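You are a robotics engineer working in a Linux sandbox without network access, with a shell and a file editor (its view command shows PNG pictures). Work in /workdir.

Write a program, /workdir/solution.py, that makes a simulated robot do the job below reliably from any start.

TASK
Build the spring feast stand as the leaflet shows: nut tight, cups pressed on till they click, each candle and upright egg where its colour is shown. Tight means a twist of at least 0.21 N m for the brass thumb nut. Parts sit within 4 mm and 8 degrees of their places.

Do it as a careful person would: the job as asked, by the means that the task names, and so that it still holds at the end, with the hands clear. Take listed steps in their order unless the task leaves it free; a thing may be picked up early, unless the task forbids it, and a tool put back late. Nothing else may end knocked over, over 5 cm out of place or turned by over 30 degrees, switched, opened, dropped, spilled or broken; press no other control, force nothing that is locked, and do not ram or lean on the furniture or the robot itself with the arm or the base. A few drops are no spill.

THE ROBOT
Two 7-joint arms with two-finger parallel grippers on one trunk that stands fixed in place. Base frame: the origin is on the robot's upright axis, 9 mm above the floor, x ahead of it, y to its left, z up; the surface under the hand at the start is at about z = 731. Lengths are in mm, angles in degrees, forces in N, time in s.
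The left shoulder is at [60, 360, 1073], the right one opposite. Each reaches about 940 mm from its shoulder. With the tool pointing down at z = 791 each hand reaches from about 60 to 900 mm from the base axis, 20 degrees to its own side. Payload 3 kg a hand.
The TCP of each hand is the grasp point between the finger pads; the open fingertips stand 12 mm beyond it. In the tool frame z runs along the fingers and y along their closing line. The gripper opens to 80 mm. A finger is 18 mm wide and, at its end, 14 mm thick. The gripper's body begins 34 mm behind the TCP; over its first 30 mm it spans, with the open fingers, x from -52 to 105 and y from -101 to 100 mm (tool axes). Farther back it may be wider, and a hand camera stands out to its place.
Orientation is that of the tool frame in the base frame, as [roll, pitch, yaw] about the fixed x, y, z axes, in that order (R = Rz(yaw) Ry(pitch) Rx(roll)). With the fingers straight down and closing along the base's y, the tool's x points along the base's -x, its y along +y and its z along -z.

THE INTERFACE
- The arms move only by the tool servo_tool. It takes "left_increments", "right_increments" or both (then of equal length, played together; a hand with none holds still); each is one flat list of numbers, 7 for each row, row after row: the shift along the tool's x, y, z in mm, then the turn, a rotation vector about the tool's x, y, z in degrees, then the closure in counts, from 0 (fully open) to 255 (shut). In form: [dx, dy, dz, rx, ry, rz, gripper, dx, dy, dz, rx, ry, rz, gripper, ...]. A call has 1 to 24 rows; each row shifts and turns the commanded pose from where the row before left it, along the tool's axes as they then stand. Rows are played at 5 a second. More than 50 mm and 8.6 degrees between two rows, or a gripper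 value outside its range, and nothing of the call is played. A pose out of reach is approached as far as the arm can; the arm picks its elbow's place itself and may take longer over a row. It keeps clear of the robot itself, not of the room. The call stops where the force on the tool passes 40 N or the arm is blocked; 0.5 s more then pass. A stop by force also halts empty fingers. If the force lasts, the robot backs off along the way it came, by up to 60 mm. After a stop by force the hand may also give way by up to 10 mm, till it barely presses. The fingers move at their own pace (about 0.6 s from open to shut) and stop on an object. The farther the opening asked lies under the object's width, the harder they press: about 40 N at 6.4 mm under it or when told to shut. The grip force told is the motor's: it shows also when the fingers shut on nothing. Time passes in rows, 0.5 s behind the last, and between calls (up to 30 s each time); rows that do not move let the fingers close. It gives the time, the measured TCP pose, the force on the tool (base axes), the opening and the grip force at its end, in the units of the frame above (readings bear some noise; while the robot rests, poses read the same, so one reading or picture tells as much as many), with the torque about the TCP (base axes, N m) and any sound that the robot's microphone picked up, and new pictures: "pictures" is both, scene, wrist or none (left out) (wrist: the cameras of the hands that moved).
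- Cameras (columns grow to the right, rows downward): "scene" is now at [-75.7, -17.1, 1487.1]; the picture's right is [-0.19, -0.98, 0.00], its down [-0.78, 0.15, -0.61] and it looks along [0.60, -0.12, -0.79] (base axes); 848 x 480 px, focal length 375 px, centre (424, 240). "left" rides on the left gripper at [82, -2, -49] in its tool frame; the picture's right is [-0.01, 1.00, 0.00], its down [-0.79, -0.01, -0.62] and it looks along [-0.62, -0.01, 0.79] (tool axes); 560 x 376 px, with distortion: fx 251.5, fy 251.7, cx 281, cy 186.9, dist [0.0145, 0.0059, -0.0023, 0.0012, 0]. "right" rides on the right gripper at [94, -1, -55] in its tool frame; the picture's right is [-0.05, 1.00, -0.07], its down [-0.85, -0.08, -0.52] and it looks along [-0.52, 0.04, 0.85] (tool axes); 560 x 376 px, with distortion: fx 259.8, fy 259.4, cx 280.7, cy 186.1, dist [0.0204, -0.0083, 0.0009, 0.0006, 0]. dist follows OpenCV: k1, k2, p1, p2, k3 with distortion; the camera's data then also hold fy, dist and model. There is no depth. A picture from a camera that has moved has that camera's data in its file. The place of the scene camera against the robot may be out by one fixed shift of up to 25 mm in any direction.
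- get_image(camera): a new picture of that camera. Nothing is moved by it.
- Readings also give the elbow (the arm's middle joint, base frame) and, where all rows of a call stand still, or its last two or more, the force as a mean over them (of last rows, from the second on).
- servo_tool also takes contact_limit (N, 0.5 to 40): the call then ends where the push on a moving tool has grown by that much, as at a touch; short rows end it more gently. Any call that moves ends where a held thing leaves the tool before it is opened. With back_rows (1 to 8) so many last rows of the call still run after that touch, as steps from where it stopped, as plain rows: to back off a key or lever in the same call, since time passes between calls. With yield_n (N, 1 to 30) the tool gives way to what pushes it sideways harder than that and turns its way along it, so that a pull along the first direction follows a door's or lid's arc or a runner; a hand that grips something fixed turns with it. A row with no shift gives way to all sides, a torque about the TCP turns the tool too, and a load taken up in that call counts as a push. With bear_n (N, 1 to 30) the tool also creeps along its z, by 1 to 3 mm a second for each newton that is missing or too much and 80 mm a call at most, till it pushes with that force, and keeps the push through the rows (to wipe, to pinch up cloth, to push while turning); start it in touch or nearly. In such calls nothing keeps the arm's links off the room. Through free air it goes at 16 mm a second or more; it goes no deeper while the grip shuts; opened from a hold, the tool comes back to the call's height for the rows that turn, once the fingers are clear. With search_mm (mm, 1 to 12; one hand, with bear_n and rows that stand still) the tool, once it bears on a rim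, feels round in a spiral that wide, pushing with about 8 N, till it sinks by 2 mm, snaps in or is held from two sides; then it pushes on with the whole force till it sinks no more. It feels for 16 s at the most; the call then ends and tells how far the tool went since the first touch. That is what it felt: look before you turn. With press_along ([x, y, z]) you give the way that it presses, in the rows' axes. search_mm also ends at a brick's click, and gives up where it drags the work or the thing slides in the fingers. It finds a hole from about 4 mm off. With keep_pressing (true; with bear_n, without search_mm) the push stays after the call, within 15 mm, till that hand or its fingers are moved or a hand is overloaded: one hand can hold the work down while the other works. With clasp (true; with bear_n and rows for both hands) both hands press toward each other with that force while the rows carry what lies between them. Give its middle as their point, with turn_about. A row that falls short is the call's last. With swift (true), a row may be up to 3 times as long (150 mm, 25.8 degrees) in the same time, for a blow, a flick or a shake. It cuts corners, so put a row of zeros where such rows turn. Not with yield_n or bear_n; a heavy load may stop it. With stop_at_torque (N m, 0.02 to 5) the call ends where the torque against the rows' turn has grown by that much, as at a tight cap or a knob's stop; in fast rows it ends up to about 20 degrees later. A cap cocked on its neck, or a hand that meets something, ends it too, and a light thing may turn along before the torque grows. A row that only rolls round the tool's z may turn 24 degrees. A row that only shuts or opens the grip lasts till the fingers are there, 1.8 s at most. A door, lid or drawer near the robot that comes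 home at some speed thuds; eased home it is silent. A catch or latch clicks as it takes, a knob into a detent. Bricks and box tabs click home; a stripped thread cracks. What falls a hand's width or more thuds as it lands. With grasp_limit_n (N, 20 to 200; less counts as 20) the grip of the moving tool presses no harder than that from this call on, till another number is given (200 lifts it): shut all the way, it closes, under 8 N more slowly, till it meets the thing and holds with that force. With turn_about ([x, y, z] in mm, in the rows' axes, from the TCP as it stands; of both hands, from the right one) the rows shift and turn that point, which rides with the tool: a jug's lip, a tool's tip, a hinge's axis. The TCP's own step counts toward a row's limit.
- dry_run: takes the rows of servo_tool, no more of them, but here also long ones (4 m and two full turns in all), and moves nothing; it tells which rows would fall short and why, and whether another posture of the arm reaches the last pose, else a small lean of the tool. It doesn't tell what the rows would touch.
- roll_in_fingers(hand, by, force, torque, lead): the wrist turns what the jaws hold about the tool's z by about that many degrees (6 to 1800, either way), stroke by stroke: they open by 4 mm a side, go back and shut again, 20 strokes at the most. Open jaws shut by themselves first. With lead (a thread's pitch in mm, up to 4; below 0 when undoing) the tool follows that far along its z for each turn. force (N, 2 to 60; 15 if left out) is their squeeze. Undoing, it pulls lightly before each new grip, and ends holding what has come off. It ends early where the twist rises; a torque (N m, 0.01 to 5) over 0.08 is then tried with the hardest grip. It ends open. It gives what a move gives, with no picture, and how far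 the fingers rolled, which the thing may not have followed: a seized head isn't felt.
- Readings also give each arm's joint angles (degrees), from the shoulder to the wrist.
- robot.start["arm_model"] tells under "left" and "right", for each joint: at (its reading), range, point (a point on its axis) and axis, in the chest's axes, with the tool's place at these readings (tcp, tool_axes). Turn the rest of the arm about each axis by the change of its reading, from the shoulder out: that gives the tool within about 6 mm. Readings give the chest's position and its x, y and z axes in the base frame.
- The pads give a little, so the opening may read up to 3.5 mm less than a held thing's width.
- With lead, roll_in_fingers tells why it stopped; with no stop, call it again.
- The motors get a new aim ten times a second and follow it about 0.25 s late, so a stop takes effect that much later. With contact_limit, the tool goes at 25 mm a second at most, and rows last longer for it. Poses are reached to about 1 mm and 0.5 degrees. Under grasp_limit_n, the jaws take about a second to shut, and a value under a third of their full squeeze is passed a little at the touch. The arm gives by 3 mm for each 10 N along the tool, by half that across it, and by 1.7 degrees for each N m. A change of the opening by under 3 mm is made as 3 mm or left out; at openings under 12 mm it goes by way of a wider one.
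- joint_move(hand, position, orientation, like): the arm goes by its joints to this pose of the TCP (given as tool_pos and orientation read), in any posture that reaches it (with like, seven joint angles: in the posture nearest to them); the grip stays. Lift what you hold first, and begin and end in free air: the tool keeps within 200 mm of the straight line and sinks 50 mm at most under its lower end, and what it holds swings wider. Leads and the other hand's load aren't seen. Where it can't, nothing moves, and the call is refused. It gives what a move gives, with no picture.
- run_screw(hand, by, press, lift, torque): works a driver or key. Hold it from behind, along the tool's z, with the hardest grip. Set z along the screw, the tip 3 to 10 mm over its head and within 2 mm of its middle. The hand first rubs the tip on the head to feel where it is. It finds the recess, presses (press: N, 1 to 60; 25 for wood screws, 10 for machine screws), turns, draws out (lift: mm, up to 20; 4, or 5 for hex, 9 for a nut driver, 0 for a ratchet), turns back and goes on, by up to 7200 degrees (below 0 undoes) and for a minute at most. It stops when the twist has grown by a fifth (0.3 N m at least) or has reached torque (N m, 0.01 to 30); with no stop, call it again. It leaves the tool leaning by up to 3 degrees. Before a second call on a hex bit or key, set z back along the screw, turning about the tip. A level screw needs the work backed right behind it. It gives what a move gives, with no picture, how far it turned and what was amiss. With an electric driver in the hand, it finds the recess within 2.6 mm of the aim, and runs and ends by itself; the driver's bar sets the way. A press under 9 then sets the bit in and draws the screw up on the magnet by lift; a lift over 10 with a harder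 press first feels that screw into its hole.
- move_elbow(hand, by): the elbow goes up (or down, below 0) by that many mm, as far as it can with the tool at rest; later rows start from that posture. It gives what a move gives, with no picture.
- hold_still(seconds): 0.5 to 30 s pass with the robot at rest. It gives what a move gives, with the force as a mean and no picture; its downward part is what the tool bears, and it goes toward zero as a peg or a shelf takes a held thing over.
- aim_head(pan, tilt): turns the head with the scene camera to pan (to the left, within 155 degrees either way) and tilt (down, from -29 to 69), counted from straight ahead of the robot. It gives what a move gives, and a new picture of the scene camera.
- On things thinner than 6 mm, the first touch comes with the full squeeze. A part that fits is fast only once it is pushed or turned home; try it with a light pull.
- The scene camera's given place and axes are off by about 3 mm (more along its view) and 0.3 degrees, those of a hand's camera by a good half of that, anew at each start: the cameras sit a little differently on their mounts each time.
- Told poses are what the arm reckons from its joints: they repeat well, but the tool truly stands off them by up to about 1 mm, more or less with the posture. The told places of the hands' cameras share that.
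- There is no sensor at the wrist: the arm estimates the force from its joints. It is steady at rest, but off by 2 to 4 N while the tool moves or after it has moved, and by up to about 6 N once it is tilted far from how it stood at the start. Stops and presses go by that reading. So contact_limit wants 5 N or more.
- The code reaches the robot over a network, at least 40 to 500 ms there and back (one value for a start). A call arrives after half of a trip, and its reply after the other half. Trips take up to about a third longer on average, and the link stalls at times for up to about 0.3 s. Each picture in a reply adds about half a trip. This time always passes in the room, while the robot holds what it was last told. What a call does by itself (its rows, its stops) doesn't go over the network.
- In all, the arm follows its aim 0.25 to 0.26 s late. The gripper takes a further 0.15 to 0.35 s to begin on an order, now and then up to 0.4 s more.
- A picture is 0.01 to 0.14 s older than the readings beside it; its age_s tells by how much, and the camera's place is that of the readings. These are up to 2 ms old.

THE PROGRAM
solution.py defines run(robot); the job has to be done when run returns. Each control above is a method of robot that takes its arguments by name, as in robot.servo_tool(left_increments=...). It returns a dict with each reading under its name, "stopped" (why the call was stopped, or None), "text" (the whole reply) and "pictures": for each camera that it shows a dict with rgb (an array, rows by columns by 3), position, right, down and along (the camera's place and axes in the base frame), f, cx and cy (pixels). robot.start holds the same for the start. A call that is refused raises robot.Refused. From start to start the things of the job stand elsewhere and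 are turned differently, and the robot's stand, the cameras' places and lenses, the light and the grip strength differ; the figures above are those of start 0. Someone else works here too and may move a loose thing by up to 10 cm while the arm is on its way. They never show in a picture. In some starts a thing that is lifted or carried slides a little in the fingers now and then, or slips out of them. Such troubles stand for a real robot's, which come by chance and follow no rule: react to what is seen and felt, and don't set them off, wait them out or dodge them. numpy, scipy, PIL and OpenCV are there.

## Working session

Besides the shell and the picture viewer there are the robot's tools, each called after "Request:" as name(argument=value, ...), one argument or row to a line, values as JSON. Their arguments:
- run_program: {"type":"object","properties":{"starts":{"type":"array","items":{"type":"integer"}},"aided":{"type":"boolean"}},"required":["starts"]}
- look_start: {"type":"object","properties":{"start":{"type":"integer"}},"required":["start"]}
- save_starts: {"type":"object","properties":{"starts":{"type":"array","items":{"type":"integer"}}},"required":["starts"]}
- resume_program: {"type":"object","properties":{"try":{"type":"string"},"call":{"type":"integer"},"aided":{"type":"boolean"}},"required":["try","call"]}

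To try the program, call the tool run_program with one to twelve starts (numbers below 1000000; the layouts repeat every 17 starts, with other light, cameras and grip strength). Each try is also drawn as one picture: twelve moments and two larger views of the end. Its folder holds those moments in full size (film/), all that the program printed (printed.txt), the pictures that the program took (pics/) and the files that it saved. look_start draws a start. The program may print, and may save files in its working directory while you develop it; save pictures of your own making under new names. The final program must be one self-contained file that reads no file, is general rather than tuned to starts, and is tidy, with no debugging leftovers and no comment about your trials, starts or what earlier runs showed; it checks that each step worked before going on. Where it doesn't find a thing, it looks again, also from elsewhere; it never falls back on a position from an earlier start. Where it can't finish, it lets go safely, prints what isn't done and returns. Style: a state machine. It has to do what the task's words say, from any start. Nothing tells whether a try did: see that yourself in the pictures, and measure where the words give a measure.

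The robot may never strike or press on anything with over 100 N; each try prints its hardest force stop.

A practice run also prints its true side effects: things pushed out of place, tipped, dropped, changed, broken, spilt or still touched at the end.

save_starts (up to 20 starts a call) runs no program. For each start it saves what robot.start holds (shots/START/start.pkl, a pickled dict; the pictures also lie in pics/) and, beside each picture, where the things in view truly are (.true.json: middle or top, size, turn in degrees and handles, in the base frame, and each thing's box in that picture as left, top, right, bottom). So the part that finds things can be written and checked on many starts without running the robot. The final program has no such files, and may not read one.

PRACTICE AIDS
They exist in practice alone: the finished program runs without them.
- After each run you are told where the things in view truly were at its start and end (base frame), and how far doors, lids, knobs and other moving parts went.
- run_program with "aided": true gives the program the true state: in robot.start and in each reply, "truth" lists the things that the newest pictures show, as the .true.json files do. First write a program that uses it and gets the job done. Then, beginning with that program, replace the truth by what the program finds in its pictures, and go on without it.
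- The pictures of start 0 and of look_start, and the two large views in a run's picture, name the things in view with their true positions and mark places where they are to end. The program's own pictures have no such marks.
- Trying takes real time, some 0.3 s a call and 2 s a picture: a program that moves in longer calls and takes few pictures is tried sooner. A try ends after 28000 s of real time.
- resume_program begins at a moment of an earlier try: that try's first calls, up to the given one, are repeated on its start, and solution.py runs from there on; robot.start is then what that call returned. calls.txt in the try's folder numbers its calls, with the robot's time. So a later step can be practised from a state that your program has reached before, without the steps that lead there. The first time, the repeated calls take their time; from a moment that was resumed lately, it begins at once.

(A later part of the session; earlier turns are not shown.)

```bash
cd /workdir && cat src/g_job.py | sed -n 331,640p
```

```text
        hand.grip(self.option.width + self.option.spare)
        self.travel(self.option.rows)
        view, others = hand.look(), self.scene.things(thing)
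        if view.sees(thing.pose(thing.shape.core), others).mean() > 0.3:
            now = refit(thing, [view], others, slack=(3, 3, 0.1, 1, 1, 3))
            if now.quality < 0.2 or norm(now.centre - thing.centre) > 3:
                raise Trouble("the part is not where it was")

    def push(self):
        hand, tool, stroke = self.hand, self.option.tool, self.option.stroke
        self.reach()
        if self.creep(tool, GUARD) > 3:
            raise Trouble("the hand met something on its way to the part")
        left = self.creep(tool.shifted(stroke), TOUCH)
        self.thing.pose = self.thing.pose.shifted(stroke - left * unit(stroke))
        behind = hand.aim.shifted(-4 * unit(stroke))
        hand.move(behind, behind @ Pose(-50 * Z), pace=0.15)
        return State.CHOOSE

    def pick(self):
        self.reach()
        self.take(self.thing, self.option.tool, self.option.width)
        self.scene.loose.remove(self.thing)
        self.hand.move(self.hand.aim.shifted(50 * Z), pace=0.15)
        return self.errand

    def hand_over(self):
        """Passes a part that lay on its side to the other hand, which takes it from its top."""
        giver, taker, thing = self.hand, self.hand.other, self.hand.load
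        self.use(giver)
        giving, taking = self.planner(taker), self.planner(giver, hand=taker)
        grasp = giving.second_grasp(Grasp(0.0, giver.hold.inverse, giver.held_width), taking.seating_grasps(thing, self.places()))
        self.travel(grasp and giving.meeting(taking, grasp))
        self.measure_hold()
        self.hand, views = taker, []
        taker.grip(grasp.width + NARROW_SPARE)
        for aside in (45, -45):
            rows = self.planner().route(thing.pose @ grasp.tool @ Pose([0, aside, -grasp.hover - 30]))
            if rows:
                self.travel(rows)
                views.append(taker.look())
        seen = refit(thing, views, [(fingers_shape(round(giver.width)), giver.pose)], slack=(2, 2, 2, 4, 4, 4))
        if seen.quality < 0.25:
            raise Trouble("the part is not in the hand as expected")
        giver.hold, tool = giver.pose.inverse @ seen.pose, seen.pose @ grasp.tool
        self.travel(self.planner().route(tool @ Pose(-(grasp.hover + 15) * Z), [tool]))
        self.take(thing, tool, grasp.width)
        self.errand = State.ALIGN
        self.let_go(giver, 100)
        return State.ALIGN

    def plan_put(self, places):
        grasp = Grasp(0.0, self.hand.hold.inverse, self.hand.held_width)
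        self.option = self.planner().best_option(places, grasp, (NARROW_SPARE,))
        if not self.option:
            raise Trouble("there is no room to put the part down")

    def set_aside(self):
        hand, thing = self.hand, self.hand.load
        self.use(hand)
        self.measure_hold()
        self.plan_put(self.planner().free_places(thing, range(len(RESTS[thing.kind]))))
        self.approach(self.option, 25 * Z)
        self.rest_force = hand.force
        self.creep(self.option.tool.shifted(-10 * Z), TOUCH)
        self.ease_off()
        self.let_go(hand)
        self.scene.loose.append(thing)
        return State.CHOOSE

    def align(self):
        """Brings the part over its seat, and measures both."""
        scene, hand = self.scene, self.hand
        self.use(hand)
        self.plan_put(self.places())
        seat = self.seat = self.option.place.seat
        relative = seat.pose(scene.stand).inverse @ self.option.place.pose
        mouth = seat.pose(scene.stand)(circle(8, LEAD_IN[seat.kind] if seat.kind != "arm" else 2, 6))
        views = self.observe(mouth, [scene.stand, seat.parent and seat.parent.thing], R=self.option.tool.R)
        slid = self.measure_hold()
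        self.track_stand(views)
        target = self.refine_seat(seat, views)
        if slid:
            self.plan_put(self.places_at(seat, target))
        else:
            self.option = replace(self.option, tool=target @ relative @ hand.hold.inverse)
        return State.INSERT

    def measure_hold(self):
        """Follows the part if it has slid or swung between the pads since they shut. Tells whether it has.

        Both pictures are fitted alike, so that only the change counts, not the errors of a single view.
        """
        hand, view, down = self.hand, self.hand.look(at_load=True), -self.hand.pose.R[2]
        pads = Pose(PAD_MIDDLE * Z, turn(Y, math.degrees(math.atan2(down[0], down[2]))))

        def fit(view, hold, freedom, reaches=(12, 6, 3, 2)):
            tool = view.pose @ hand.mount.inverse
            seen = refit(replace(hand.load, pose=tool @ hold), [view], (), slack=freedom * vec(0.1, 0.1, 1, 0.1, 3, 0.1),
                         frame=tool @ pads, reaches=reaches)
            return replace(seen, pose=tool.inverse @ seen.pose)

        before = fit(self.gripped, hand.hold, 1)
        unmoved = fit(view, before.pose, 0.003, (2,))
        if unmoved.quality > 0.8 * before.quality:
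            return False
        starts = [pads @ Pose(sunk * Z, turn(Y, swung)) @ pads.inverse @ before.pose for sunk in (0, 5) for swung in (0, 9, -9)]
        now = max((fit(view, start, 1) for start in starts), key=lambda seen: seen.quality)
        moved = norm(now.pose(now.shape.core) - before.pose(now.shape.core), axis=1).max()
        if moved < 2 or now.quality < max(unmoved.quality / 0.75, 0.6 * before.quality):
            return False
        hand.hold, self.gripped = now.pose @ before.pose.inverse @ hand.hold, view
        return True

    def refine_seat(self, seat, views):
        """The seat's pose, from the very part that forms it."""
        scene, stand = self.scene, self.scene.stand
        pose = seat.pose(stand)
        if seat.kind in ("egg", "pot"):
            return pose
        if seat.kind == "cup":
            former, slack = seat.parent.thing, (0.2, 0.1, 0.1, 0.2, 1, 3)
        elif seat.kind == "candle":
            former, slack = seat.parent.thing, (4, 4, 1, 0.5, 0.5, 0.01)
        elif seat.kind == "arm":
            former, slack = next(t for t in scene.built if t.kind == "hub"), (1, 1, 0.05, 0.01, 0.01, 3)
        else:
            former, slack = scene.thing("post", None, stand.pose), (1, 1, 0.05, 0.001, 0.001, 0.1)
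        others = scene.things(former, stand if former.kind == "post" else None)
        fresh = refit(former, views, others, slack=slack, frame=former.pose, reaches=(12, 6, 3, 2) if seat.parent else (4, 3, 2))
        if fresh.quality > 0.2:
            pose = fresh.pose @ former.pose.inverse @ pose
            former.pose = fresh.pose
        if seat.kind == "candle":  # let go nearer to upright than its cup, it settles on its foot and not against the wall
            pose = pose.turned(turn(swing(pose.R[:, 2], Z), 0.6), pose(10 * Z))
        return pose

    def insert(self):
        """Lowers the part till it touches; where that is too early, tries a little to the sides."""
        hand, kind, tool = self.hand, self.seat.kind, self.option.tool
        axis = self.seat.pose(self.scene.stand).R[:, 2]
        self.approach(self.option, (LEAD_IN[kind] + 20) * axis)
        height, hand.heard = LEAD_IN[kind] + 5, ""
        for dx, dy in PECKS:
            aim = tool.shifted(turn(Z, spin_of(tool.R)) @ vec(dx, dy, 0))
            hand.move(aim.shifted(height * axis), pace=0.1, contact_limit=GUARD)
            self.rest_force = hand.force
            if self.creep(aim.shifted(-OVERTRAVEL * axis), TOUCH) < 1:
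                raise Trouble("the part met no seat")
            short = (hand.pose.p - tool.p) @ axis
            if short < SHORT[kind]:
                return {"nut": State.TIGHTEN, "cup": State.PRESS}.get(kind, State.RELEASE)
            height = short + 5
            hand.move(hand.aim.shifted(5 * axis), pace=0.1)
        raise Trouble("the part does not go into its seat")

    def tighten(self):
        """Screws the nut down in strokes, pressing so that the stand doesn't turn along.

        Once the nut is tight, the fingers slide round it, and the press makes them sink as they do.
        """
        hand = self.hand
        self.scene.loose.append(hand.load)
        hand.load = None
        for stroke in range(MOST_STROKES):
            height = hand.pose.p[2]
            reply = hand.twist(max(hand.roll_left(1), 20), bear_n=NUT_PRESS if stroke else 6, stop_at_torque=NUT_LIMIT)
            resisted = reply["stopped"] or height - hand.pose.p[2] > 3
            self.regrip_nut()
            if resisted:
                if self.nut_twist() >= NUT_TIGHT:
                    self.scene.loose.remove(self.thing)
                    return State.RELEASE
                self.regrip_nut()
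        raise Trouble("the nut does not get tight")

    def regrip_nut(self):
        hand, seated = self.hand, self.option.tool
        self.ease_off()
        hand.grip(self.option.width + NARROW_SPARE)
        over = vec(*seated.p[:2], max(hand.pose.p[2], seated.p[2] + 1.5))
        hand.move(Pose(over, hand.aim.R))
        hand.twist(-hand.roll_left(-1), 14)
        hand.move(Pose(over, turn(Z, spin_of(hand.pose.R)) @ DOWN))
        hand.grip(0, grasp_limit_n=SQUEEZE["nut"])
        if abs(hand.width - hand.held_width) > 3:
            raise Trouble("the nut has come off the rod")

    def nut_twist(self, degrees=35):
        """The twist that the nut withstands; none if it still turns.

        Sliding fingers go the way of their force, so its part round the nut
        is to the press as their way round the nut is to their sinking.
        """
        hand, radius = self.hand, self.option.width / 2
        hand.rest(5, bear_n=NUT_PRESS, keep_pressing=True)
        height = hand.pose.p[2]
        hand.twist(degrees, 12, bear_n=NUT_PRESS)
        sunk = height - hand.pose.p[2]
        return NUT_PRESS * radius * math.radians(degrees) / sunk * radius / 1000 if sunk > 1.2 else 0.0

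    def press(self):
        """Presses the cup along its peg, which leans outward as the arm gives, till it snaps."""
        hand, arm = self.hand, self.seat.parent.ideal(self.scene.stand)
        foot = [float(v) for v in hand.hold.p]
        for rock in (0, 3, 3, -9, 3):
            rows = [hand.aim @ Pose(R=turn(arm.R[:, 1] @ hand.aim.R, rock * k / 12)) for k in range(1, 13)]
            hand.play(rows, bear_n=CUP_PRESS, turn_about=foot)
            if "snap" in hand.heard:
                break
        self.ease_off()
        if "snap" not in hand.heard:
            raise Trouble("the cup did not snap on")
        askew = heading(arm.local(hand.load.pose.p))  # the arm has play in the hub
        hand.move(hand.aim.turned(turn(Z, -askew), arm.p), pace=0.1)
        return State.RELEASE

    def release(self):
        self.ease_off()
        self.let_go(self.hand)
        self.seat.thing = self.thing
        self.scene.built.append(self.thing)
        return State.VERIFY

    def sight(self, seat, views):
        """The seat's part as the views show it, and whether that is in its place."""
        thing, place = seat.thing, seat.pose(self.scene.stand)
        joint = EGG_WAIST * Z if seat.kind == "egg" else ORIGIN
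        slack = (0.3, 0.3, 0.02, 3, 3, 3) if len(views) == 1 else (2, 2, 2, 10, 10, 10)
        starts = thing.pose, min(same_poses(seat.kind, place), key=lambda pose: norm(pose.R - thing.pose.R))
        seen = max((refit(replace(thing, pose=pose), views, self.scene.things(thing), slack=slack, frame=Pose(pose(joint)))
                    for pose in starts), key=lambda fit: fit.quality)
        off = norm(seen.pose(joint) - place(joint))
        lean = max(angle(seen.pose.R[:, 2], place.R[:, 2]), seen.pose.tilt)
        strict = seat.kind in ("egg", "candle") and self.rounds < 5 and not self.inspected
        return seen, seat.kind == "cup" or off < MOST_OFF and lean < (GOOD_LEAN if strict else MOST_LEAN)

    def verify(self):
        """Looks whether the part sits in its place. If it doesn't, it counts as loose again."""
        scene, seat = self.scene, self.seat
        self.thing = thing = seat.thing
        views = [self.hand.look()]
        scene.track_stand(views)
        seen, in_place = self.sight(seat, views)
        if not (in_place and seen.quality > 0.45):
            views = self.observe(thing.pose(thing.shape.core[:12]), [thing])
            self.track_stand(views)
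            seen, in_place = self.sight(seat, views)
        if in_place or seen.quality > GOOD_ENOUGH:
            thing.pose = seen.pose
        felt_fast = seat.kind in ("nut", "cup")
        if felt_fast or seen.quality > 0.15 and (in_place or seen.quality <= GOOD_ENOUGH):
            seat.done, self.troubles, self.rounds = True, 0, 0
            return State.CHOOSE
        seat.thing = None
        scene.built.remove(thing)
        scene.loose.append(thing)
        if seen.quality <= GOOD_ENOUGH:
            raise Trouble("the part has left its seat")
        print(f"The {thing} sits askew, and is set anew.")
        self.rounds += 1
        return State.PLAN if self.rounds <= MOST_ROUNDS else State.FINISH

    def inspect(self):
        """Looks the whole stand over, in case a later step has upset an earlier one."""
        scene = self.scene
        if self.inspected:
            return State.FINISH
        views = self.observe(scene.stand.pose(circle(90, 100, 8)), scene.things(scene.leaflet), count=4, distance=300)
        self.track_stand(views)
        self.inspected = True
        for seat in self.seats:
            if seat.kind in ("egg", "pot", "candle"):
                seen, in_place = self.sight(seat, views)
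                seat.done = in_place and seen.quality > GOOD_ENOUGH
        return State.CHOOSE

    def recover(self):
        """Backs the hand off, and goes on from what is still held."""
        hand = self.hand
        if not self.scene:
            return State.SURVEY
        planner = self.planner()
        cramped = planner.gaps(hand.pose, planner.boxes, 25).min() < 25
        if not hand.load:
            hand.grip(max(hand.opening, hand.width + NARROW_SPARE * (hand.opening == 0 and hand.width > 1)))
        if cramped or hand.pose.p[2] < self.scene.z + CARRY_HEIGHT:
            self.creep(hand.aim.shifted(35 * Z) if hand.load else hand.aim @ Pose(-45 * Z), 2 * GUARD)
        if self.troubles % 3 == 0:
            self.park(hand)
        self.hand = hand.other if hand.other.load else hand
        if self.hand.load:
            self.misses += 1
            return self.errand if self.misses < 2 else State.SET_ASIDE
        return State.CHOOSE if self.seats else State.READ_LEAFLET

    def finish(self):
        for self.hand in (hand for hand in self.hands if hand.load):
            self.set_aside()
        for hand in (self.hand, self.hand.other) if self.scene else ():
            self.park(hand)
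        return State.END


def run(robot):
    Builder(robot).run()
```

```bash
cd /workdir && cat src/f_plan.py
```

```text
# ---------------------------------------------------------------- planning

# Boxes in the tool's frame, each by two opposite corners: palm, body, both cameras, bracket and wrist.
HAND_BODY = [[(-22, -103, -60), (22, 103, -33)], [(-33, -104, -108), (33, 104, -52)],
             [(-55, -19, -90), (-30, 19, -45)], [(62, -30, -100), (114, 30, -40)],
             [(30, -27, -115), (90, 27, -60)], [(-92, -65, -290), (55, 65, -115)]]
FINGER = [[(-9, 0, -7), (9, 14.5, 12)], [(-10.5, 5, -17), (10.5, 21, -7)], [(-10.5, 8, -34), (10.5, 27, -17)]]
CORNERS = vec(*itertools.product((-1, 1), repeat=3))
CARRY_HEIGHT = 112.0  # over the table: clear of any loose part, wherever it stands
WALL_GAP = 20.0  # walls may stand this close beyond the table's sides and back
LINK_RADIUS = 65.0


def hand_boxes(opening, load=None):
    """The middles and half sizes of boxes round the hand and these points of its load."""
    fingers = [(vec(*box) + opening / 2 * Y) * (1, side, 1) for box in FINGER for side in (-1, 1)]
    boxes = vec(*HAND_BODY, *fingers, *([] if load is None else [(load.min(0), load.max(0))]))
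    return boxes.mean(1), np.abs(boxes[:, 1] - boxes[:, 0]) / 2


def box_distance(points, boxes):
    beyond = np.abs(points[:, None] - boxes[0]) - boxes[1]
    return (norm(np.maximum(beyond, 0), axis=2) + np.minimum(beyond.max(2), 0)).min(1)


def box_corners(boxes):
    return (boxes[0][:, None] + boxes[1][:, None] * CORNERS).reshape(-1, 3)


@lru_cache(maxsize=None)
def hand_shape(opening):
    return Shape([Solid(box, "finger") for box in box_corners(hand_boxes(opening)).reshape(-1, 8, 3)], spacing=9.0)


@lru_cache(maxsize=None)
def hand_edges(opening):
    """Points along the edges of the hand's boxes, box by box."""
    lines = [np.roll((along, *across), k) for along in np.linspace(-1, 1, 15) for across in CORNERS[:4, 1:] for k in range(3)]
    middles, halves = hand_boxes(opening)
    return middles[:, None] + halves[:, None] * vec(*lines)


def hands_gap(relative, openings):
    """How near two hands come, where the second has this pose in the first one's frame. Between fingers it counts fourfold."""
    gap, body = math.inf, len(HAND_BODY)
    for pose, (own, other) in ((relative, openings), (relative.inverse, openings[::-1])):
        points, (middles, halves) = pose(hand_edges(round(other))), hand_boxes(own)
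        gap = min(gap, box_distance(points.reshape(-1, 3), (middles[:body], halves[:body])).min(),
                  4 * box_distance(points[body:].reshape(-1, 3), (middles[body:], halves[body:])).min())
    return gap


def spin_of(R):
    """How far a tool is turned about the vertical, from DOWN."""
    upright = turn(swing(R[:, 2], -Z)) @ R
    return wrap(heading(upright[:, 1]) - 90)


def glide(a, b, long_way, bow):
    """Rows from a to b that turn about the vertical, on a line bowed forward by that much."""
    spins = spin_of(a.R), spin_of(b.R)
    by = wrap(spins[1] - spins[0])
    by -= long_way * math.copysign(360, by)
    lean = turn_vector((turn(Z, by) @ a.R).T @ b.R)
    n = math.ceil(max((norm(b.p - a.p) + np.pi * bow) / ROW_SHIFT, (abs(by) + norm(lean)) / ROW_TURN, 1))
    return [Pose(a.p + (b.p - a.p) * t + bow * math.sin(np.pi * t) * X, turn(Z, by * t) @ a.R @ turn(lean, t))
            for t in np.arange(1, n + 1) / n]


@dataclass
class Pinch:
    """A place to take a part by. The frame's y is the closing line, and its z points to the hand."""
    frame: Pose
    width: float
    backs: tuple  # how far the TCP may stay behind the frame's origin
    cost: float = 0.0
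    makeshift: bool = False  # only good for moving the part to a better spot


PINCHES = {
    "egg": [Pinch(Pose(EGG_WAIST * Z), 2 * EGG_RADIUS, (4,)),
            Pinch(Pose(EGG_HEIGHT / 2 * Z, turn(X, 90)), EGG_HEIGHT, (4,), 20, True)],
    "hub": [Pinch(Pose(13 * Z), 2 * HUB_HALF, (4, 7)),
            *(Pinch(Pose(vec(0, -17, 10), turn(X, 90) @ turn(Z, flip)), HUB_HEIGHT, (4,), 10, True) for flip in (0, 180)),
            Pinch(Pose(7 * Z, turn(X, 180)), 2 * HUB_HALF, (4,), 10, True)],
    "arm": [*(Pinch(level(vec(6, 0, 5.5), flip), ARM_THICKNESS, (8.3, 10.5)) for flip in (180, 0)),
            *(Pinch(level(vec(ARM_REACH, 0, 10.7), spin), 17.4, (7.5,), 30, True) for spin in range(0, 360, 45)),
            *(Pinch(Pose(at, turn(X, side) @ turn(Z, flip)), width, backs, 5, True) for side in (90, -90) for flip in (0, 180)
              for at, width, backs in ((vec(ARM_REACH + 2, 0, 7.4), 21.8, (6, 8.5)), (vec(45, 0, -8), 9, (8, 10))))],
    "dish": [Pinch(Pose(vec(0, side * 43.6, 22.5), turn(X, -side * 12.5)), 4, (7,)) for side in (1, -1)],
    "nut": [Pinch(Pose(8.5 * Z), 2 * NUT_RADIUS, (6, 9)), Pinch(Pose(8.5 * Z, turn(X, 180)), 2 * NUT_RADIUS, (8.5,), 0, True)],
    "cup": [Pinch(Pose(21 * Z), 2 * CUP_RADIUS, (4, 7)), Pinch(Pose(10.7 * Z, turn(X, 180)), 37.1, (4, 7), 5, True)],
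    "pot": [Pinch(Pose(62 * Z), 2 * POT_RADIUS, (4,)), Pinch(Pose(68 * Z), 2 * POT_RADIUS, (4,), 8),
            Pinch(Pose(28 * Z), 54.5, (7,), 10, True), Pinch(Pose(11 * Z), 53.5, (7,), 20, True)],
    "candle": [Pinch(Pose(64 * Z), 2 * CANDLE_RADIUS, (4, 7)), Pinch(Pose(35 * Z), 2 * CANDLE_RADIUS, (5, 8), 5, True)],
}
SYMMETRY = {"hub": 90, "arm": 360}  # the other parts are round
LEANS = (0, 12, 24, 35, 43, 50)
WIDE_SPARE, NARROW_SPARE = 18.0, 10.0  # by how much the open fingers are wider than the part


def same_poses(kind, pose):
    """The poses in which the part looks as it does in this one."""
    first = heading(pose.R[2]) if kind not in SYMMETRY else 0
    return [pose @ level(ORIGIN, first + spin) for spin in range(0, 360, SYMMETRY.get(kind, 10))]


@dataclass
class Grasp:
    cost: float
    tool: Pose  # in the part's frame
    width: float
    hover: float = 40.0  # how far back the fingers are clear of the part


@lru_cache(maxsize=None)
def grasps(kind, shape, scale, makeshift):
    """The grasps of a part, cheapest first. A part that is screwed or pressed on has to be held straight for it."""
    slants = {by: by for by in (LEANS[:1] if kind in ("nut", "cup") else LEANS)}
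    if makeshift:
        slants = {by: abs(wrap(by, 90)) for by in range(0, 50 if kind in SYMMETRY else 155, 15)}
    found = []
    for pinch in PINCHES[kind]:
        for (rank, back), lean in itertools.product(enumerate(pinch.backs), {side * by for by in slants for side in (1, -1)}):
            tool = Pose(scale * pinch.frame.p, pinch.frame.R @ turn(Y, lean) @ DOWN) @ Pose(-back * Z)
            held, slant, width = tool.local(shape.cloud), slants[abs(lean)], scale * pinch.width
            if (makeshift or not pinch.makeshift) and box_distance(held, hand_boxes(width + 3)).min() > 0.3:
                found.append(Grasp(pinch.cost + 0.7 * slant + 6 * bool(slant) + 8 * rank, tool, width, 28 - held[:, 2].min()))
    return sorted(found, key=lambda grasp: grasp.cost)


@dataclass
class Place:
    """Where a part may be put: in a seat of the stand, or else on the table."""
    pose: Pose
    seat: object = None
    cost: float = 0.0


@dataclass
class Option:
    """A pose of the tool in which it takes a part, or lets go of it at a place."""
    cost: float
    tool: Pose
    width: float
    spare: float
    place: Place = None
    rows: list = None  # lead the hand from where it is to hover before the pose
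    stroke: np.ndarray = None  # the way that the tool goes on from there, if it pushes the part


class Planner:
    """Finds poses and paths for one hand that keep clear of the scene as it is now."""

    CELL = 40.0

    def __init__(self, scene, hand, ignore=(), variety=0):
        self.scene, self.hand, self.things = scene, hand, scene.things(*ignore)
        if hand.other not in ignore:
            self.things += [(hand_shape(round(hand.other.width)), hand.other.pose), *filter(None, [hand.other.load])]
        self.variety, self.random = variety, np.random.default_rng(variety)
        self.margin = -1.5 if hand.load else 0.5  # a part in the hand has to go on as it was planned
        feet = [thing.pose(thing.shape.vertices)[:, 2].min() for thing in ignore if isinstance(thing, Thing)]
        self.floor = np.clip(min(feet, default=scene.z), scene.z - 4, scene.z)  # the table's height, by the part to be taken
        clouds = [pose(shape.cloud) for shape, pose in self.things] + [scene.fittings]
        self.points = np.vstack(clouds)
        self.owner = np.repeat(np.arange(len(clouds)), [len(cloud) for cloud in clouds])
        cells, index = np.unique(np.round(self.points / self.CELL), axis=0, return_inverse=True)
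        self.cells, self.cell_of = cells * self.CELL, index.ravel()
        self.boxes = hand_boxes(hand.width, hand.hold(hand.load.shape.vertices) if hand.load else None)

    def jitter(self):
        """A random cost, so that a step that failed is next tried in another way."""
        return 8 * np.clip(self.variety - 1, 0, 3) * self.random.random()

    def gaps(self, tool, boxes, reach):
        """The distances from the boxes to each thing, to the fittings, and to the table or a wall."""
        near = (box_distance(tool.local(self.cells), boxes) < reach + 0.87 * self.CELL)[self.cell_of]
        gaps = np.full(len(self.things) + 2, float(reach))
        np.minimum.at(gaps, self.owner[near], box_distance(tool.local(self.points[near]), boxes))
        corners = tool(box_corners(boxes))
        gaps[-1] = min(corners[:, 2].min() - self.floor, self.scene.room(corners, 1000).min() + WALL_GAP)
        return gaps

    def crowding(self, tool, boxes):
        """A cost that grows as things come near the hand; infinite where it would touch."""
        *things, fittings, room = self.gaps(tool, boxes, 12)
        if min(*things, room) < self.margin:
            return math.inf
        return 40 * np.sum(ramp(vec(*things), 12, 0) ** 2) + 30 * ramp(fittings, 2, -3)

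    def strain(self, tool):
        """A cost for a wrist that is turned far, or lies very near to the shoulder or far from it."""
        way = tool(-210 * Z) - self.hand.linkage.points[0]
        return (abs(wrap(spin_of(tool.R) - 0.6 * heading(way))) / 20
                + 30 * ramp(norm(way), 330, 230) + 30 * ramp(norm(way), 720, 820))

    def eased(self, tool):
        """The pose, leant so that the wrist keeps its distance from the shoulder."""
        way = tool(-210 * Z) - self.hand.linkage.points[0]
        return tool.turned(turn(unit(np.cross(Z, way)), 40 * ramp(norm(way), 325, 190)), tool.p)

    def follow(self, joints, poses):
        """The joints after these poses, or None where the arm can't go or would hit something."""
        for pose in poses[::-2][::-1]:
            joints = self.hand.linkage.solve(joints, pose)
            if joints is None:
                return None
            balls = self.hand.linkage.forearm(joints)
            gap = min(norm(balls[:, None] - self.cells, axis=2).min() - 10, balls[:, 2].min() - self.scene.z,
                      self.scene.room(balls, 1000).min() + WALL_GAP / 2)
            if gap < LINK_RADIUS:
                return None
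        return joints

    def route(self, goal, then=(), boxes=None):
        """Rows up, over everything and down to the goal, from where the arm can go on to the further poses."""
        start, boxes = self.hand.aim, boxes or self.boxes
        onward = through([goal, *then], ROW_SHIFT, ROW_TURN)
        corners = box_corners(boxes)
        for bow, long_way in ((0, False), (0, True), (130, False), (130, True)):
            across = [start, *glide(start, goal, long_way, bow)]
            lowest = max(self.scene.z + CARRY_HEIGHT - (corners @ pose.R[2]).min() for pose in across)
            for height in lowest + np.arange(0, 280, 25):
                raised = [self.eased(pose.shifted(max(height - pose.p[2], 0) * Z)) for pose in across]
                if all(self.gaps(pose, boxes, 24).min() >= 24 for pose in raised):
                    break
            up, down = (between(a, b, 30, ROW_TURN) for a, b in ((start, raised[0]), (raised[-1], goal)))
            rows = up + through(raised, ROW_SHIFT, ROW_TURN) + down
            if (self.follow(self.hand.joints, rows + onward) is not None
                    and all(self.gaps(pose, boxes, 3).min() > self.margin + 1.5 for pose in rows[len(up):])):
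                return rows
        return None

    def viewpoint(self, points, screens, earlier, R=None, distance=150):
        """Rows to a pose that shows the points past the screens, from another side than the earlier views."""
        hand, middle, options = self.hand, points.mean(0), []
        turns = [turn(Z, spin) @ turn(Y, lean) @ DOWN for spin in range(-120, 121, 30) for lean in (0, 25, -20)]
        for tool_R in turns if R is None else [R, *turns]:
            effort = norm(turn_vector(tool_R.T @ (hand.pose.R if R is None else R))) / (25 if R is None else 4)
            for offset in itertools.product((-45, 0, 45), (-55, 0, 55), (60, 85, 110, 140, 180, 230, 290)):
                tool = Pose(middle - tool_R @ offset, tool_R)
                sight = middle - tool(hand.mount.p)
                apart = min((angle(sight, middle - view.pose.p) for view in earlier), default=90)
                glare = ramp(angle(sight, -Z), 25, 10)
                options.append((effort + self.strain(tool) + abs(norm(sight) - distance) / 6 + max(35 - apart, 0)
                                + 10 * glare + max(angle(sight, -Z) - 45, 0) / 3 + 2 * (offset[1] == 0)
                                + norm(tool.p - hand.pose.p) / 150 + self.jitter(), tool))
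        best, corners = (math.inf, None), box_corners(self.boxes)
        for cost, tool in sorted(options, key=lambda option: option[0]):
            if cost >= best[0] - 3:
                break
            if tool(corners)[:, 2].min() > self.scene.z + CARRY_HEIGHT and self.gaps(tool, self.boxes, 16).min() >= 16:
                cost += 60 * (1 - hand.view(hand.lens, tool).sees(points, screens).mean())
                rows = cost < best[0] - 3 and self.route(tool)
                if rows:
                    best = cost, rows
        return best[1]

    def best_option(self, places, grasp, spares, limit=math.inf):
        """The best of the places at which the hand can get to a part in this grasp, or None."""
        options = []
        for spare in spares:
            boxes = hand_boxes(grasp.width + spare)
            for place in places:
                tool = place.pose @ grasp.tool
                if tool.R[2, 2] < -0.3 and abs(tool.R[2, 1]) < 0.52:
                    cost = place.cost + self.strain(tool) + 30 * abs(tool.R[2, 1]) + spares[0] - spare + self.jitter()
                    if cost < limit:
                        options.append(Option(cost + self.crowding(tool, boxes), tool, grasp.width, spare, place))
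        failed = []
        for option in sorted(options, key=lambda option: option.cost):
            tool = option.tool
            if option.cost >= limit or len(failed) > 6:
                break
            if all(norm(turn_vector(tool.R.T @ other.R)) + norm(tool.p - other.p) / 2 > 25 for other in failed):
                option.rows = self.route(tool @ Pose(-grasp.hover * Z), [tool, tool.shifted(50 * Z)],
                                         hand_boxes(grasp.width + option.spare))
                if option.rows:
                    return option
                failed.append(tool)
        return None

    def best_take(self, thing, sequel, makeshift):
        """The best way to take the thing, or None. sequel(grasp, limit) tells how it could go on from a grasp."""
        best, limit = None, math.inf
        sources = [Place(pose) for pose in same_poses(thing.kind, thing.pose)]
        for grasp in grasps(thing.kind, thing.shape, self.scene.scale, makeshift):
            if grasp.cost + 8 > limit:
                break
            take = self.best_option(sources, grasp, (WIDE_SPARE, NARROW_SPARE), limit - grasp.cost)
            then = take and sequel(grasp, 2 * (limit - grasp.cost - take.cost))
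            if then:
                limit = grasp.cost + take.cost + then.cost / 2
                best = replace(take, cost=limit)
        return best

    def transfer(self, thing, places, makeshift=False):
        """The best way to take the thing so that it can go to one of the places, or None."""
        return self.best_take(thing, lambda grasp, limit: self.best_option(places, grasp, (NARROW_SPARE,), limit), makeshift)

    def seating_grasps(self, thing, places):
        """All the grasps in which this hand could bring the thing to one of the places, cheapest first."""
        found = []
        for grasp in grasps(thing.kind, thing.shape, self.scene.scale, False):
            put = grasp.cost < 35 and self.best_option(places, grasp, (NARROW_SPARE,))
            for spin in range(0, 360, SYMMETRY.get(thing.kind, 30)) if put else ():
                found.append(replace(grasp, cost=grasp.cost + put.cost, tool=level(ORIGIN, spin) @ grasp.tool))
        return sorted(found, key=lambda grasp: grasp.cost)

    def second_grasp(self, first, candidates, limit=math.inf):
        """The best of the grasps for the other hand while this one holds the part in the first, or None."""
        best = None
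        for grasp in candidates:
            if grasp.cost >= limit:
                break
            relative, openings = first.tool.inverse @ grasp.tool, (first.width + NARROW_SPARE, grasp.width + NARROW_SPARE)
            gap = hands_gap(relative, (first.width, grasp.width))
            cost = grasp.cost + 200 * ramp(gap, 30, 5) ** 2 + self.jitter()
            if gap > 5 and cost < limit and all(hands_gap(pose, openings) > 5 for back in (0, 20, 45)
                                                for pose in (relative @ Pose(-back * Z), relative.shifted(back * Z))):
                best, limit = replace(grasp, cost=cost), cost
        return best

    def relay(self, thing, seating_grasps):
        """The best way to take the thing so that the other hand can take it over, or None."""
        return self.best_take(thing, lambda grasp, limit: self.second_grasp(grasp, seating_grasps, limit), makeshift=True)

    def meeting(self, taker, grasp):
        """Rows that hold the load out to where the taker's hand can get to it in this grasp, or None."""
        hand, scene, options = self.hand, self.scene, []
        relative = hand.hold @ grasp.tool
        apart = unit(relative.R[:, 2] - Z) * hand.side
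        ahead = unit(np.cross(relative.R[:, 2] + Z + 0.01 * X, apart))
        even = vec(ahead, apart, np.cross(ahead, apart))  # both wrists to their own sides, equally high
        for *spot, yaw, tip, roll in itertools.product((340, 420, 500, 580), (-240, -120, 0, 120, 240), (170, 240, 310, 380),
                                                       (0, 25, -25), (0, 25, -25), (0, 20, -20)):
            tool = Pose(spot + scene.z * Z, turn(Z, yaw) @ turn(X, roll) @ turn(Y, tip) @ even)
            over_stand = ramp(norm(flat(tool.p - scene.stand.pose.p)), 220, 140)
            options.append((self.strain(tool) + taker.strain(tool @ relative) + spot[2] / 12 + 20 * over_stand
                            + 20 * ramp(scene.room(tool.p), 160, 60) + (abs(yaw) + abs(tip) + abs(roll)) / 8 + self.jitter(), tool))
        for _, tool in sorted(options, key=lambda option: option[0])[:600]:
            goal = tool @ relative
            hover = goal @ Pose(-(grasp.hover + 30) * Z)
            if all(planner.gaps(pose, planner.boxes, 35).min() >= 35 for planner, pose in ((self, tool), (taker, goal), (taker, hover))):
                rows = self.route(tool, [tool @ Pose(-100 * Z)])
                if rows and taker.route(hover, [goal]):
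                    return rows
        return None

    def push(self, thing):
        """A stroke of the shut fingers that shoves the thing to where it has more room, or None."""
        cloud, boxes, body = thing.pose(thing.shape.cloud), hand_boxes(0), len(HAND_BODY)
        foot, height = cloud[:, 2].min(), np.ptp(cloud[:, 2])
        low, tall = (cKDTree(self.points[self.points[:, 2] > foot + over]) for over in (3, 22))
        least = min(low.query(cloud)[0].min(), 4) - 1.5
        strokes = [length * turn(Z, yaw)[:, 0] for yaw in range(0, 360, 10) for length in (25, 50, 80)]
        strokes = [(norm(way) / 8 - min(tall.query(cloud + way)[0].min(), 50) + self.jitter(), way) for way in strokes
                   if self.scene.room(thing.centre + way) > 70
                   and all(low.query(cloud + part * way)[0].min() > least for part in np.linspace(0.1, 1, 8))]
        for _, way in sorted(strokes, key=lambda stroke: stroke[0])[:30]:
            places = []
            for spin, lean, share in itertools.product(range(0, 360, 90), (0, 18, -18, 36, -36), (0.3, 0.55, 0.8)):
                for axis in (X, Y) if lean else (X,):
                    R = turn(Z, heading(way) + spin) @ turn(axis, lean) @ DOWN
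                    tips = box_corners((boxes[0][body:], boxes[1][body:])) @ R[2]
                    tool = Pose(flat(thing.centre - 6 * R[:, 2]) + (foot + max(share * height, 2) - tips.min()) * Z, R)
                    while box_distance(tool.local(cloud), (boxes[0][body:], boxes[1][body:])).min() < 3 or \
                            thing.shape.contains(thing.pose.local(tool.p)):
                        tool = tool.shifted(-3 * unit(way))
                    if box_distance(tool.local(cloud), (boxes[0][:body], boxes[1][:body])).min() > 8:
                        places.append(Place(tool, cost=abs(lean) / 2 + 40 * share + self.crowding(tool.shifted(way), boxes)
                                            + self.crowding(tool.shifted(way / 2), boxes)))
            option = self.best_option(places, Grasp(0.0, Pose(), 0.0, height + 15), (0.0,))
            if option:
                return replace(option, stroke=way)
        return None

    def free_places(self, thing, rests):
        """Places on the bare table, in easy reach, where the thing rests in one of these ways."""
        scene, shoulder = self.scene, self.hand.linkage.points[0]
        spots = scene.table(np.mgrid[-200:400:20.0, -500:501:20.0, 0:1].reshape(3, -1).T)
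        fitting, low = self.owner == len(self.things), self.points[:, 2] < scene.z + 280
        gaps = [cKDTree(self.points[mask, :2]).query(spots[:, :2])[0] for mask in (low & ~fitting, fitting)]
        room = np.min([gaps[0], 2 * gaps[1], scene.room(spots)], axis=0)
        costs = np.maximum(150 - room, 0) + np.abs(norm(flat(spots - shoulder), axis=1) - 520) / 5
        places = []
        for rank in range(3):
            spot = spots[costs.argmin()]
            costs[norm(spots - spot, axis=1) < 90] = math.inf
            for k in rests:
                for yaw in range(-180, 180, 30) if k or thing.kind in SYMMETRY else [0]:
                    pose = resting(thing.shape, turn(Z, yaw) @ turn(RESTS[thing.kind][k][0]), spot)
                    places += [Place(same, cost=20 * rank + 200 * bool(k)) for same in same_poses(thing.kind, pose)]
        return places
```

```bash
cd /workdir && cat src/d_robot.py; cat src/a_geometry.py
```

```text
# ---------------------------------------------------------------- the robot

ROW_SHIFT, ROW_TURN, CALL_ROWS = 45.0, 8.0, 24
FULL_OPENING, PAD_MIDDLE = 80.0, 2.7
JOINT_MARGINS = vec(6, 6, 6, 2.5, 6, 6, 5)


class Trouble(Exception):
    """A step did not go as planned."""


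def between(a, b, shift, degrees):
    """Evenly spaced poses after a, up to b, in steps no longer than these."""
    rotation = turn_vector(a.R.T @ b.R)
    n = math.ceil(max(norm(b.p - a.p) / shift, norm(rotation) / degrees, 1e-6))
    return [Pose(a.p + (b.p - a.p) * k / n, a.R @ turn(rotation, k / n)) for k in range(1, n + 1)]


def through(poses, shift, degrees):
    """The same along straight lines from pose to pose."""
    return [pose for a, b in zip(poses, poses[1:]) for pose in between(a, b, shift + 1e-6, degrees + 1e-6)]


class Linkage:
    """An arm's joints, to foresee how it will stand along a path."""

    def __init__(self, model, chest):
        self.at, self.limits = vec(*model["at"]), vec(*model["range"])
        self.points, self.axes = chest(model["point"]), unit(vec(*model["axis"])) @ chest.R.T
        self.tool = chest @ Pose(model["tcp"], np.transpose(model["tool_axes"]))

    def forward(self, joints):
        """The tool's pose, and a point and an axis for each joint."""
        moved, points, axes = Pose(), [], []
        for point, axis, by in zip(self.points, self.axes, joints - self.at):
            points.append(moved(point))
            axes.append(moved.R @ axis)
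            moved = moved @ Pose().turned(turn(axis, by), point)
        return moved @ self.tool, np.array(points), np.array(axes)

    def solve(self, joints, goal):
        """The joints nearest to these that reach a nearby goal, or None."""
        low = np.minimum(self.limits[:, 0] + JOINT_MARGINS, joints - 0.2)
        high = np.maximum(self.limits[:, 1] - JOINT_MARGINS, joints + 0.2)
        for _ in range(12):
            tool, points, axes = self.forward(joints)
            error = np.r_[(goal.p - tool.p) / 300, cv2.Rodrigues(goal.R @ tool.R.T)[0][:, 0]]
            if norm(error) < 0.003:
                return joints if np.all((joints > low) & (joints < high)) else None
            jacobian = np.hstack([np.cross(axes, tool.p - points) / 300, axes]).T
            step = jacobian.T @ np.linalg.solve(jacobian @ jacobian.T + 0.002 * np.eye(6), error)
            joints = joints + np.degrees(step)
        return None

    def forearm(self, joints):
        """The middles of balls that cover the elbow, the forearm and the wrist."""
        tool, points, axes = self.forward(joints)
        bulges = [points[k] + side * 60 * axes[k] for k in (3, 5) for side in (-1, 1)]
        return np.vstack([np.linspace(points[3], points[4], 5), *bulges, tool(-230 * Z)])


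class Hand:
    """One arm with its gripper and camera. Both hands share the dict of latest readings."""

    def __init__(self, name, robot, readings):
        self.name, self.robot, self.readings = name, robot, readings
        self.side, self.other = 1 if name == "left" else -1, None
        chest = Pose(readings["chest position"], np.transpose(readings["chest axes"]))
        self.linkage = Linkage(readings["arm_model"][name], chest)
        self.lens = readings["pictures"][name]
        self.told_mount = self.mount = self.pose.inverse @ camera_pose(self.lens)
        self.tone, self.opening, self.aim, self.heard = Tone(), FULL_OPENING, self.pose, ""
        self.load, self.hold, self.held_width = None, Pose(), 0.0  # what the fingers hold, its pose in them, its width

    def reading(self, name):
        return np.array(self.readings[f"{self.name}_{name}"], float)

    @property
    def pose(self):
        return Pose(self.reading("tool_pos"), Rotation.from_euler("xyz", self.reading("orientation"), True).as_matrix())

    @property
    def width(self):
        return float(self.reading("gripper_width"))

    @property
    def joints(self):
        return self.reading("joint angles")

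    @property
    def force(self):
        return self.reading("wrist_force")

    def call(self, control, **arguments):
        reply = getattr(self.robot, control)(**arguments)
        self.readings.update(reply)
        self.aim = self.pose
        self.heard += reply.get("heard") or ""
        if self.load:
            self.load.pose = self.pose @ self.hold
            if self.width < 0.5 * self.held_width:
                thing, self.load = self.load, None
                raise Trouble(f"the {thing} slipped out of the fingers")
        return reply

    def play(self, poses, **options):
        """Takes the tool through these poses, one row each. Gives the last reply."""
        closure, rows = 255 * (1 - self.opening / FULL_OPENING), []
        doubt = 0.25 + 0.65 * ramp(norm(poses[-1].p - self.aim.p), 20, 250)
        for a, b in zip([self.aim, *poses], poses):
            rows.append([*a.local(b.p), *turn_vector(a.R.T @ b.R), closure])
        for first in range(0, len(rows), CALL_ROWS):
            increments = [float(value) for row in rows[first:first + CALL_ROWS] for value in row]
            reply = self.call("servo_tool", **{f"{self.name}_increments": increments}, **options)
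            if reply["stopped"]:
                return reply
        scatter = poses[-1].p - self.pose.p
        if norm(scatter) < 2:  # the tool settles a little beside its aim, differently each time
            self.aim = Pose(poses[-1].p - doubt * scatter, self.pose.R)
        return reply

    def move(self, *path, pace=1.0, **options):
        """Goes in straight lines through the poses of the path."""
        return self.play(through([self.aim, *path], ROW_SHIFT * pace, ROW_TURN * pace), **options)

    def rest(self, rows=1, **options):
        return self.play([self.aim] * rows, **options)

    def grip(self, opening, **options):
        self.opening = float(np.clip(opening, 0, FULL_OPENING))
        return self.rest(**options)

    def twist(self, degrees, rows=CALL_ROWS, **options):
        """Rolls the tool clockwise, after a short rest."""
        return self.play([self.aim @ level(ORIGIN, by) for by in np.linspace(-0.1, 1, rows).clip(0) * degrees], **options)

    def roll_left(self, way):
        """How far the wrist can roll clockwise (1) or the other way (-1) in one stroke."""
        low, high = self.linkage.limits[6] + (25, -25)
        return min(self.joints[6] - low if way * self.side > 0 else high - self.joints[6], 200)

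    def lift_elbow(self):
        if abs(self.joints[2]) > 20:
            with suppress(self.robot.Refused):
                self.call("move_elbow", hand=self.name, by=300)

    def view(self, picture, tool=None, at_load=False):
        """The picture as a view. The load hides what is behind it, unless it is the very thing to be looked at."""
        tool = tool or camera_pose(picture) @ self.told_mount.inverse
        load = [(self.load.shape, tool @ self.hold)] if self.load and not at_load else []
        return View(picture, tool @ self.mount, self.tone, [(fingers_shape(round(self.width)), tool), *load])

    def picture(self):
        return self.robot.get_image(camera=self.name)["pictures"][self.name]

    def look(self, at_load=False):
        return self.view(self.picture(), at_load=at_load)

    def calibrate(self, pictures):
        """Finds the camera's colour cast, and its true place from the edges of the open black pads."""
        self.tone = measure_tone([View(picture, camera_pose(picture)) for picture in pictures])
        edges = [([8.75, side * 49.5, z], side * Y) for side in (-1, 1) for z in range(-3, 9)]
        edges += [([8.75, side * y, 10], Z) for side in (-1, 1) for y in np.arange(41.5, 48, 0.5)]
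        points, outward = (np.array(column, float) for column in zip(*edges))
        mean = {**pictures[0], "rgb": np.mean([p["rgb"] for p in pictures], axis=0, dtype=np.float32)}
        for reach in (24, 12, 6, 3, 2):
            view = View(mean, self.mount)
            uv = view.project(points)
            along = unit(view.project(points + np.cross(X, outward)) - uv)
            normals = along[:, ::-1] * (-1, 1)
            offsets = np.arange(-reach - 3, reach + 3.1, 0.5)
            profile = sample(view.rgb, uv[:, None] + offsets[:, None] * normals[:, None]).mean(2)
            profile = profile ** GAMMA if reach < 5 else -1 / (profile + 10)
            rise = np.maximum(profile[:, 2:] - profile[:, :-2], 0)
            rise = np.maximum(rise - 0.7 * rise.max(1, keepdims=True), 0) + 1e-9
            found = rise @ offsets[1:-1] / rise.sum(1)
            slope = np.column_stack([np.sum((view.project(points - axis) - uv) * normals, 1) for axis in (X, Y, Z)])
            shift = least_squares(lambda d: slope @ d - found, np.zeros(3), loss="soft_l1", f_scale=0.2).x
            self.mount = self.mount.shifted(shift)


"""Builds the spring feast stand that the leaflet shows.

Every part has a geometric model, which is fitted to pictures from the hand cameras.
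Grasps and paths are planned against the fitted scene, and a state machine takes the
leaflet's steps in order, checking each by sight and touch. Units: mm, degrees, N.
"""
import itertools
import math
from contextlib import suppress
from dataclasses import dataclass, replace
from enum import Enum, auto
from functools import cached_property, lru_cache

import cv2
import numpy as np
from scipy.optimize import least_squares, minimize
from scipy.spatial import ConvexHull, cKDTree
from scipy.spatial.transform import Rotation

# ---------------------------------------------------------------- geometry

X, Y, Z = np.eye(3)
ORIGIN = np.zeros(3)
norm = np.linalg.norm


def vec(*values):
    return np.array(values, float)


def unit(v):
    return v / np.maximum(norm(v, axis=-1, keepdims=True), 1e-12)


def turn(axis, degrees=1.0):
    """The rotation matrix of the rotation vector axis * degrees."""
    return cv2.Rodrigues(np.radians(np.asarray(axis, float) * degrees))[0]


def turn_vector(R):
    return Rotation.from_matrix(R).as_rotvec(degrees=True)


def angle(a, b):
    return math.degrees(math.acos(np.clip(unit(a) @ unit(b), -1, 1)))


def swing(a, b):
    """The shortest rotation vector that takes direction a to direction b."""
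    return unit(np.cross(a, b) + 1e-9 * X) * angle(a, b)


def heading(v):
    return math.degrees(math.atan2(v[1], v[0]))


def wrap(degrees, period=360):
    return (degrees + period / 2) % period - period / 2


def flat(v):
    return v * vec(1, 1, 0)


def ramp(x, zero, one):
    return np.clip((x - zero) / (one - zero), 0, 1)


class Pose:
    """A rigid transform. Calling it maps points; @ chains two of them."""

    def __init__(self, p=ORIGIN, R=np.eye(3)):
        self.p, self.R = np.array(p, float), np.array(R, float)

    def __call__(self, points):
        return np.asarray(points, float) @ self.R.T + self.p

    def __matmul__(self, other):
        return Pose(self(other.p), self.R @ other.R)

    @property
    def inverse(self):
        return Pose(-self.p @ self.R, self.R.T)

    @property
    def tilt(self):
        return angle(self.R[:, 2], Z)

    @property
    def yaw(self):
        return heading(self.R[:, 0])

    def local(self, points):
        return (points - self.p) @ self.R

    def shifted(self, by):
        return Pose(self.p + by, self.R)

    def turned(self, R, about):
        return Pose(about + R @ (self.p - about), R @ self.R)


def level(p, yaw=0.0):
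    return Pose(p, turn(Z, yaw))


DOWN = np.diag([-1.0, 1.0, -1.0])
```

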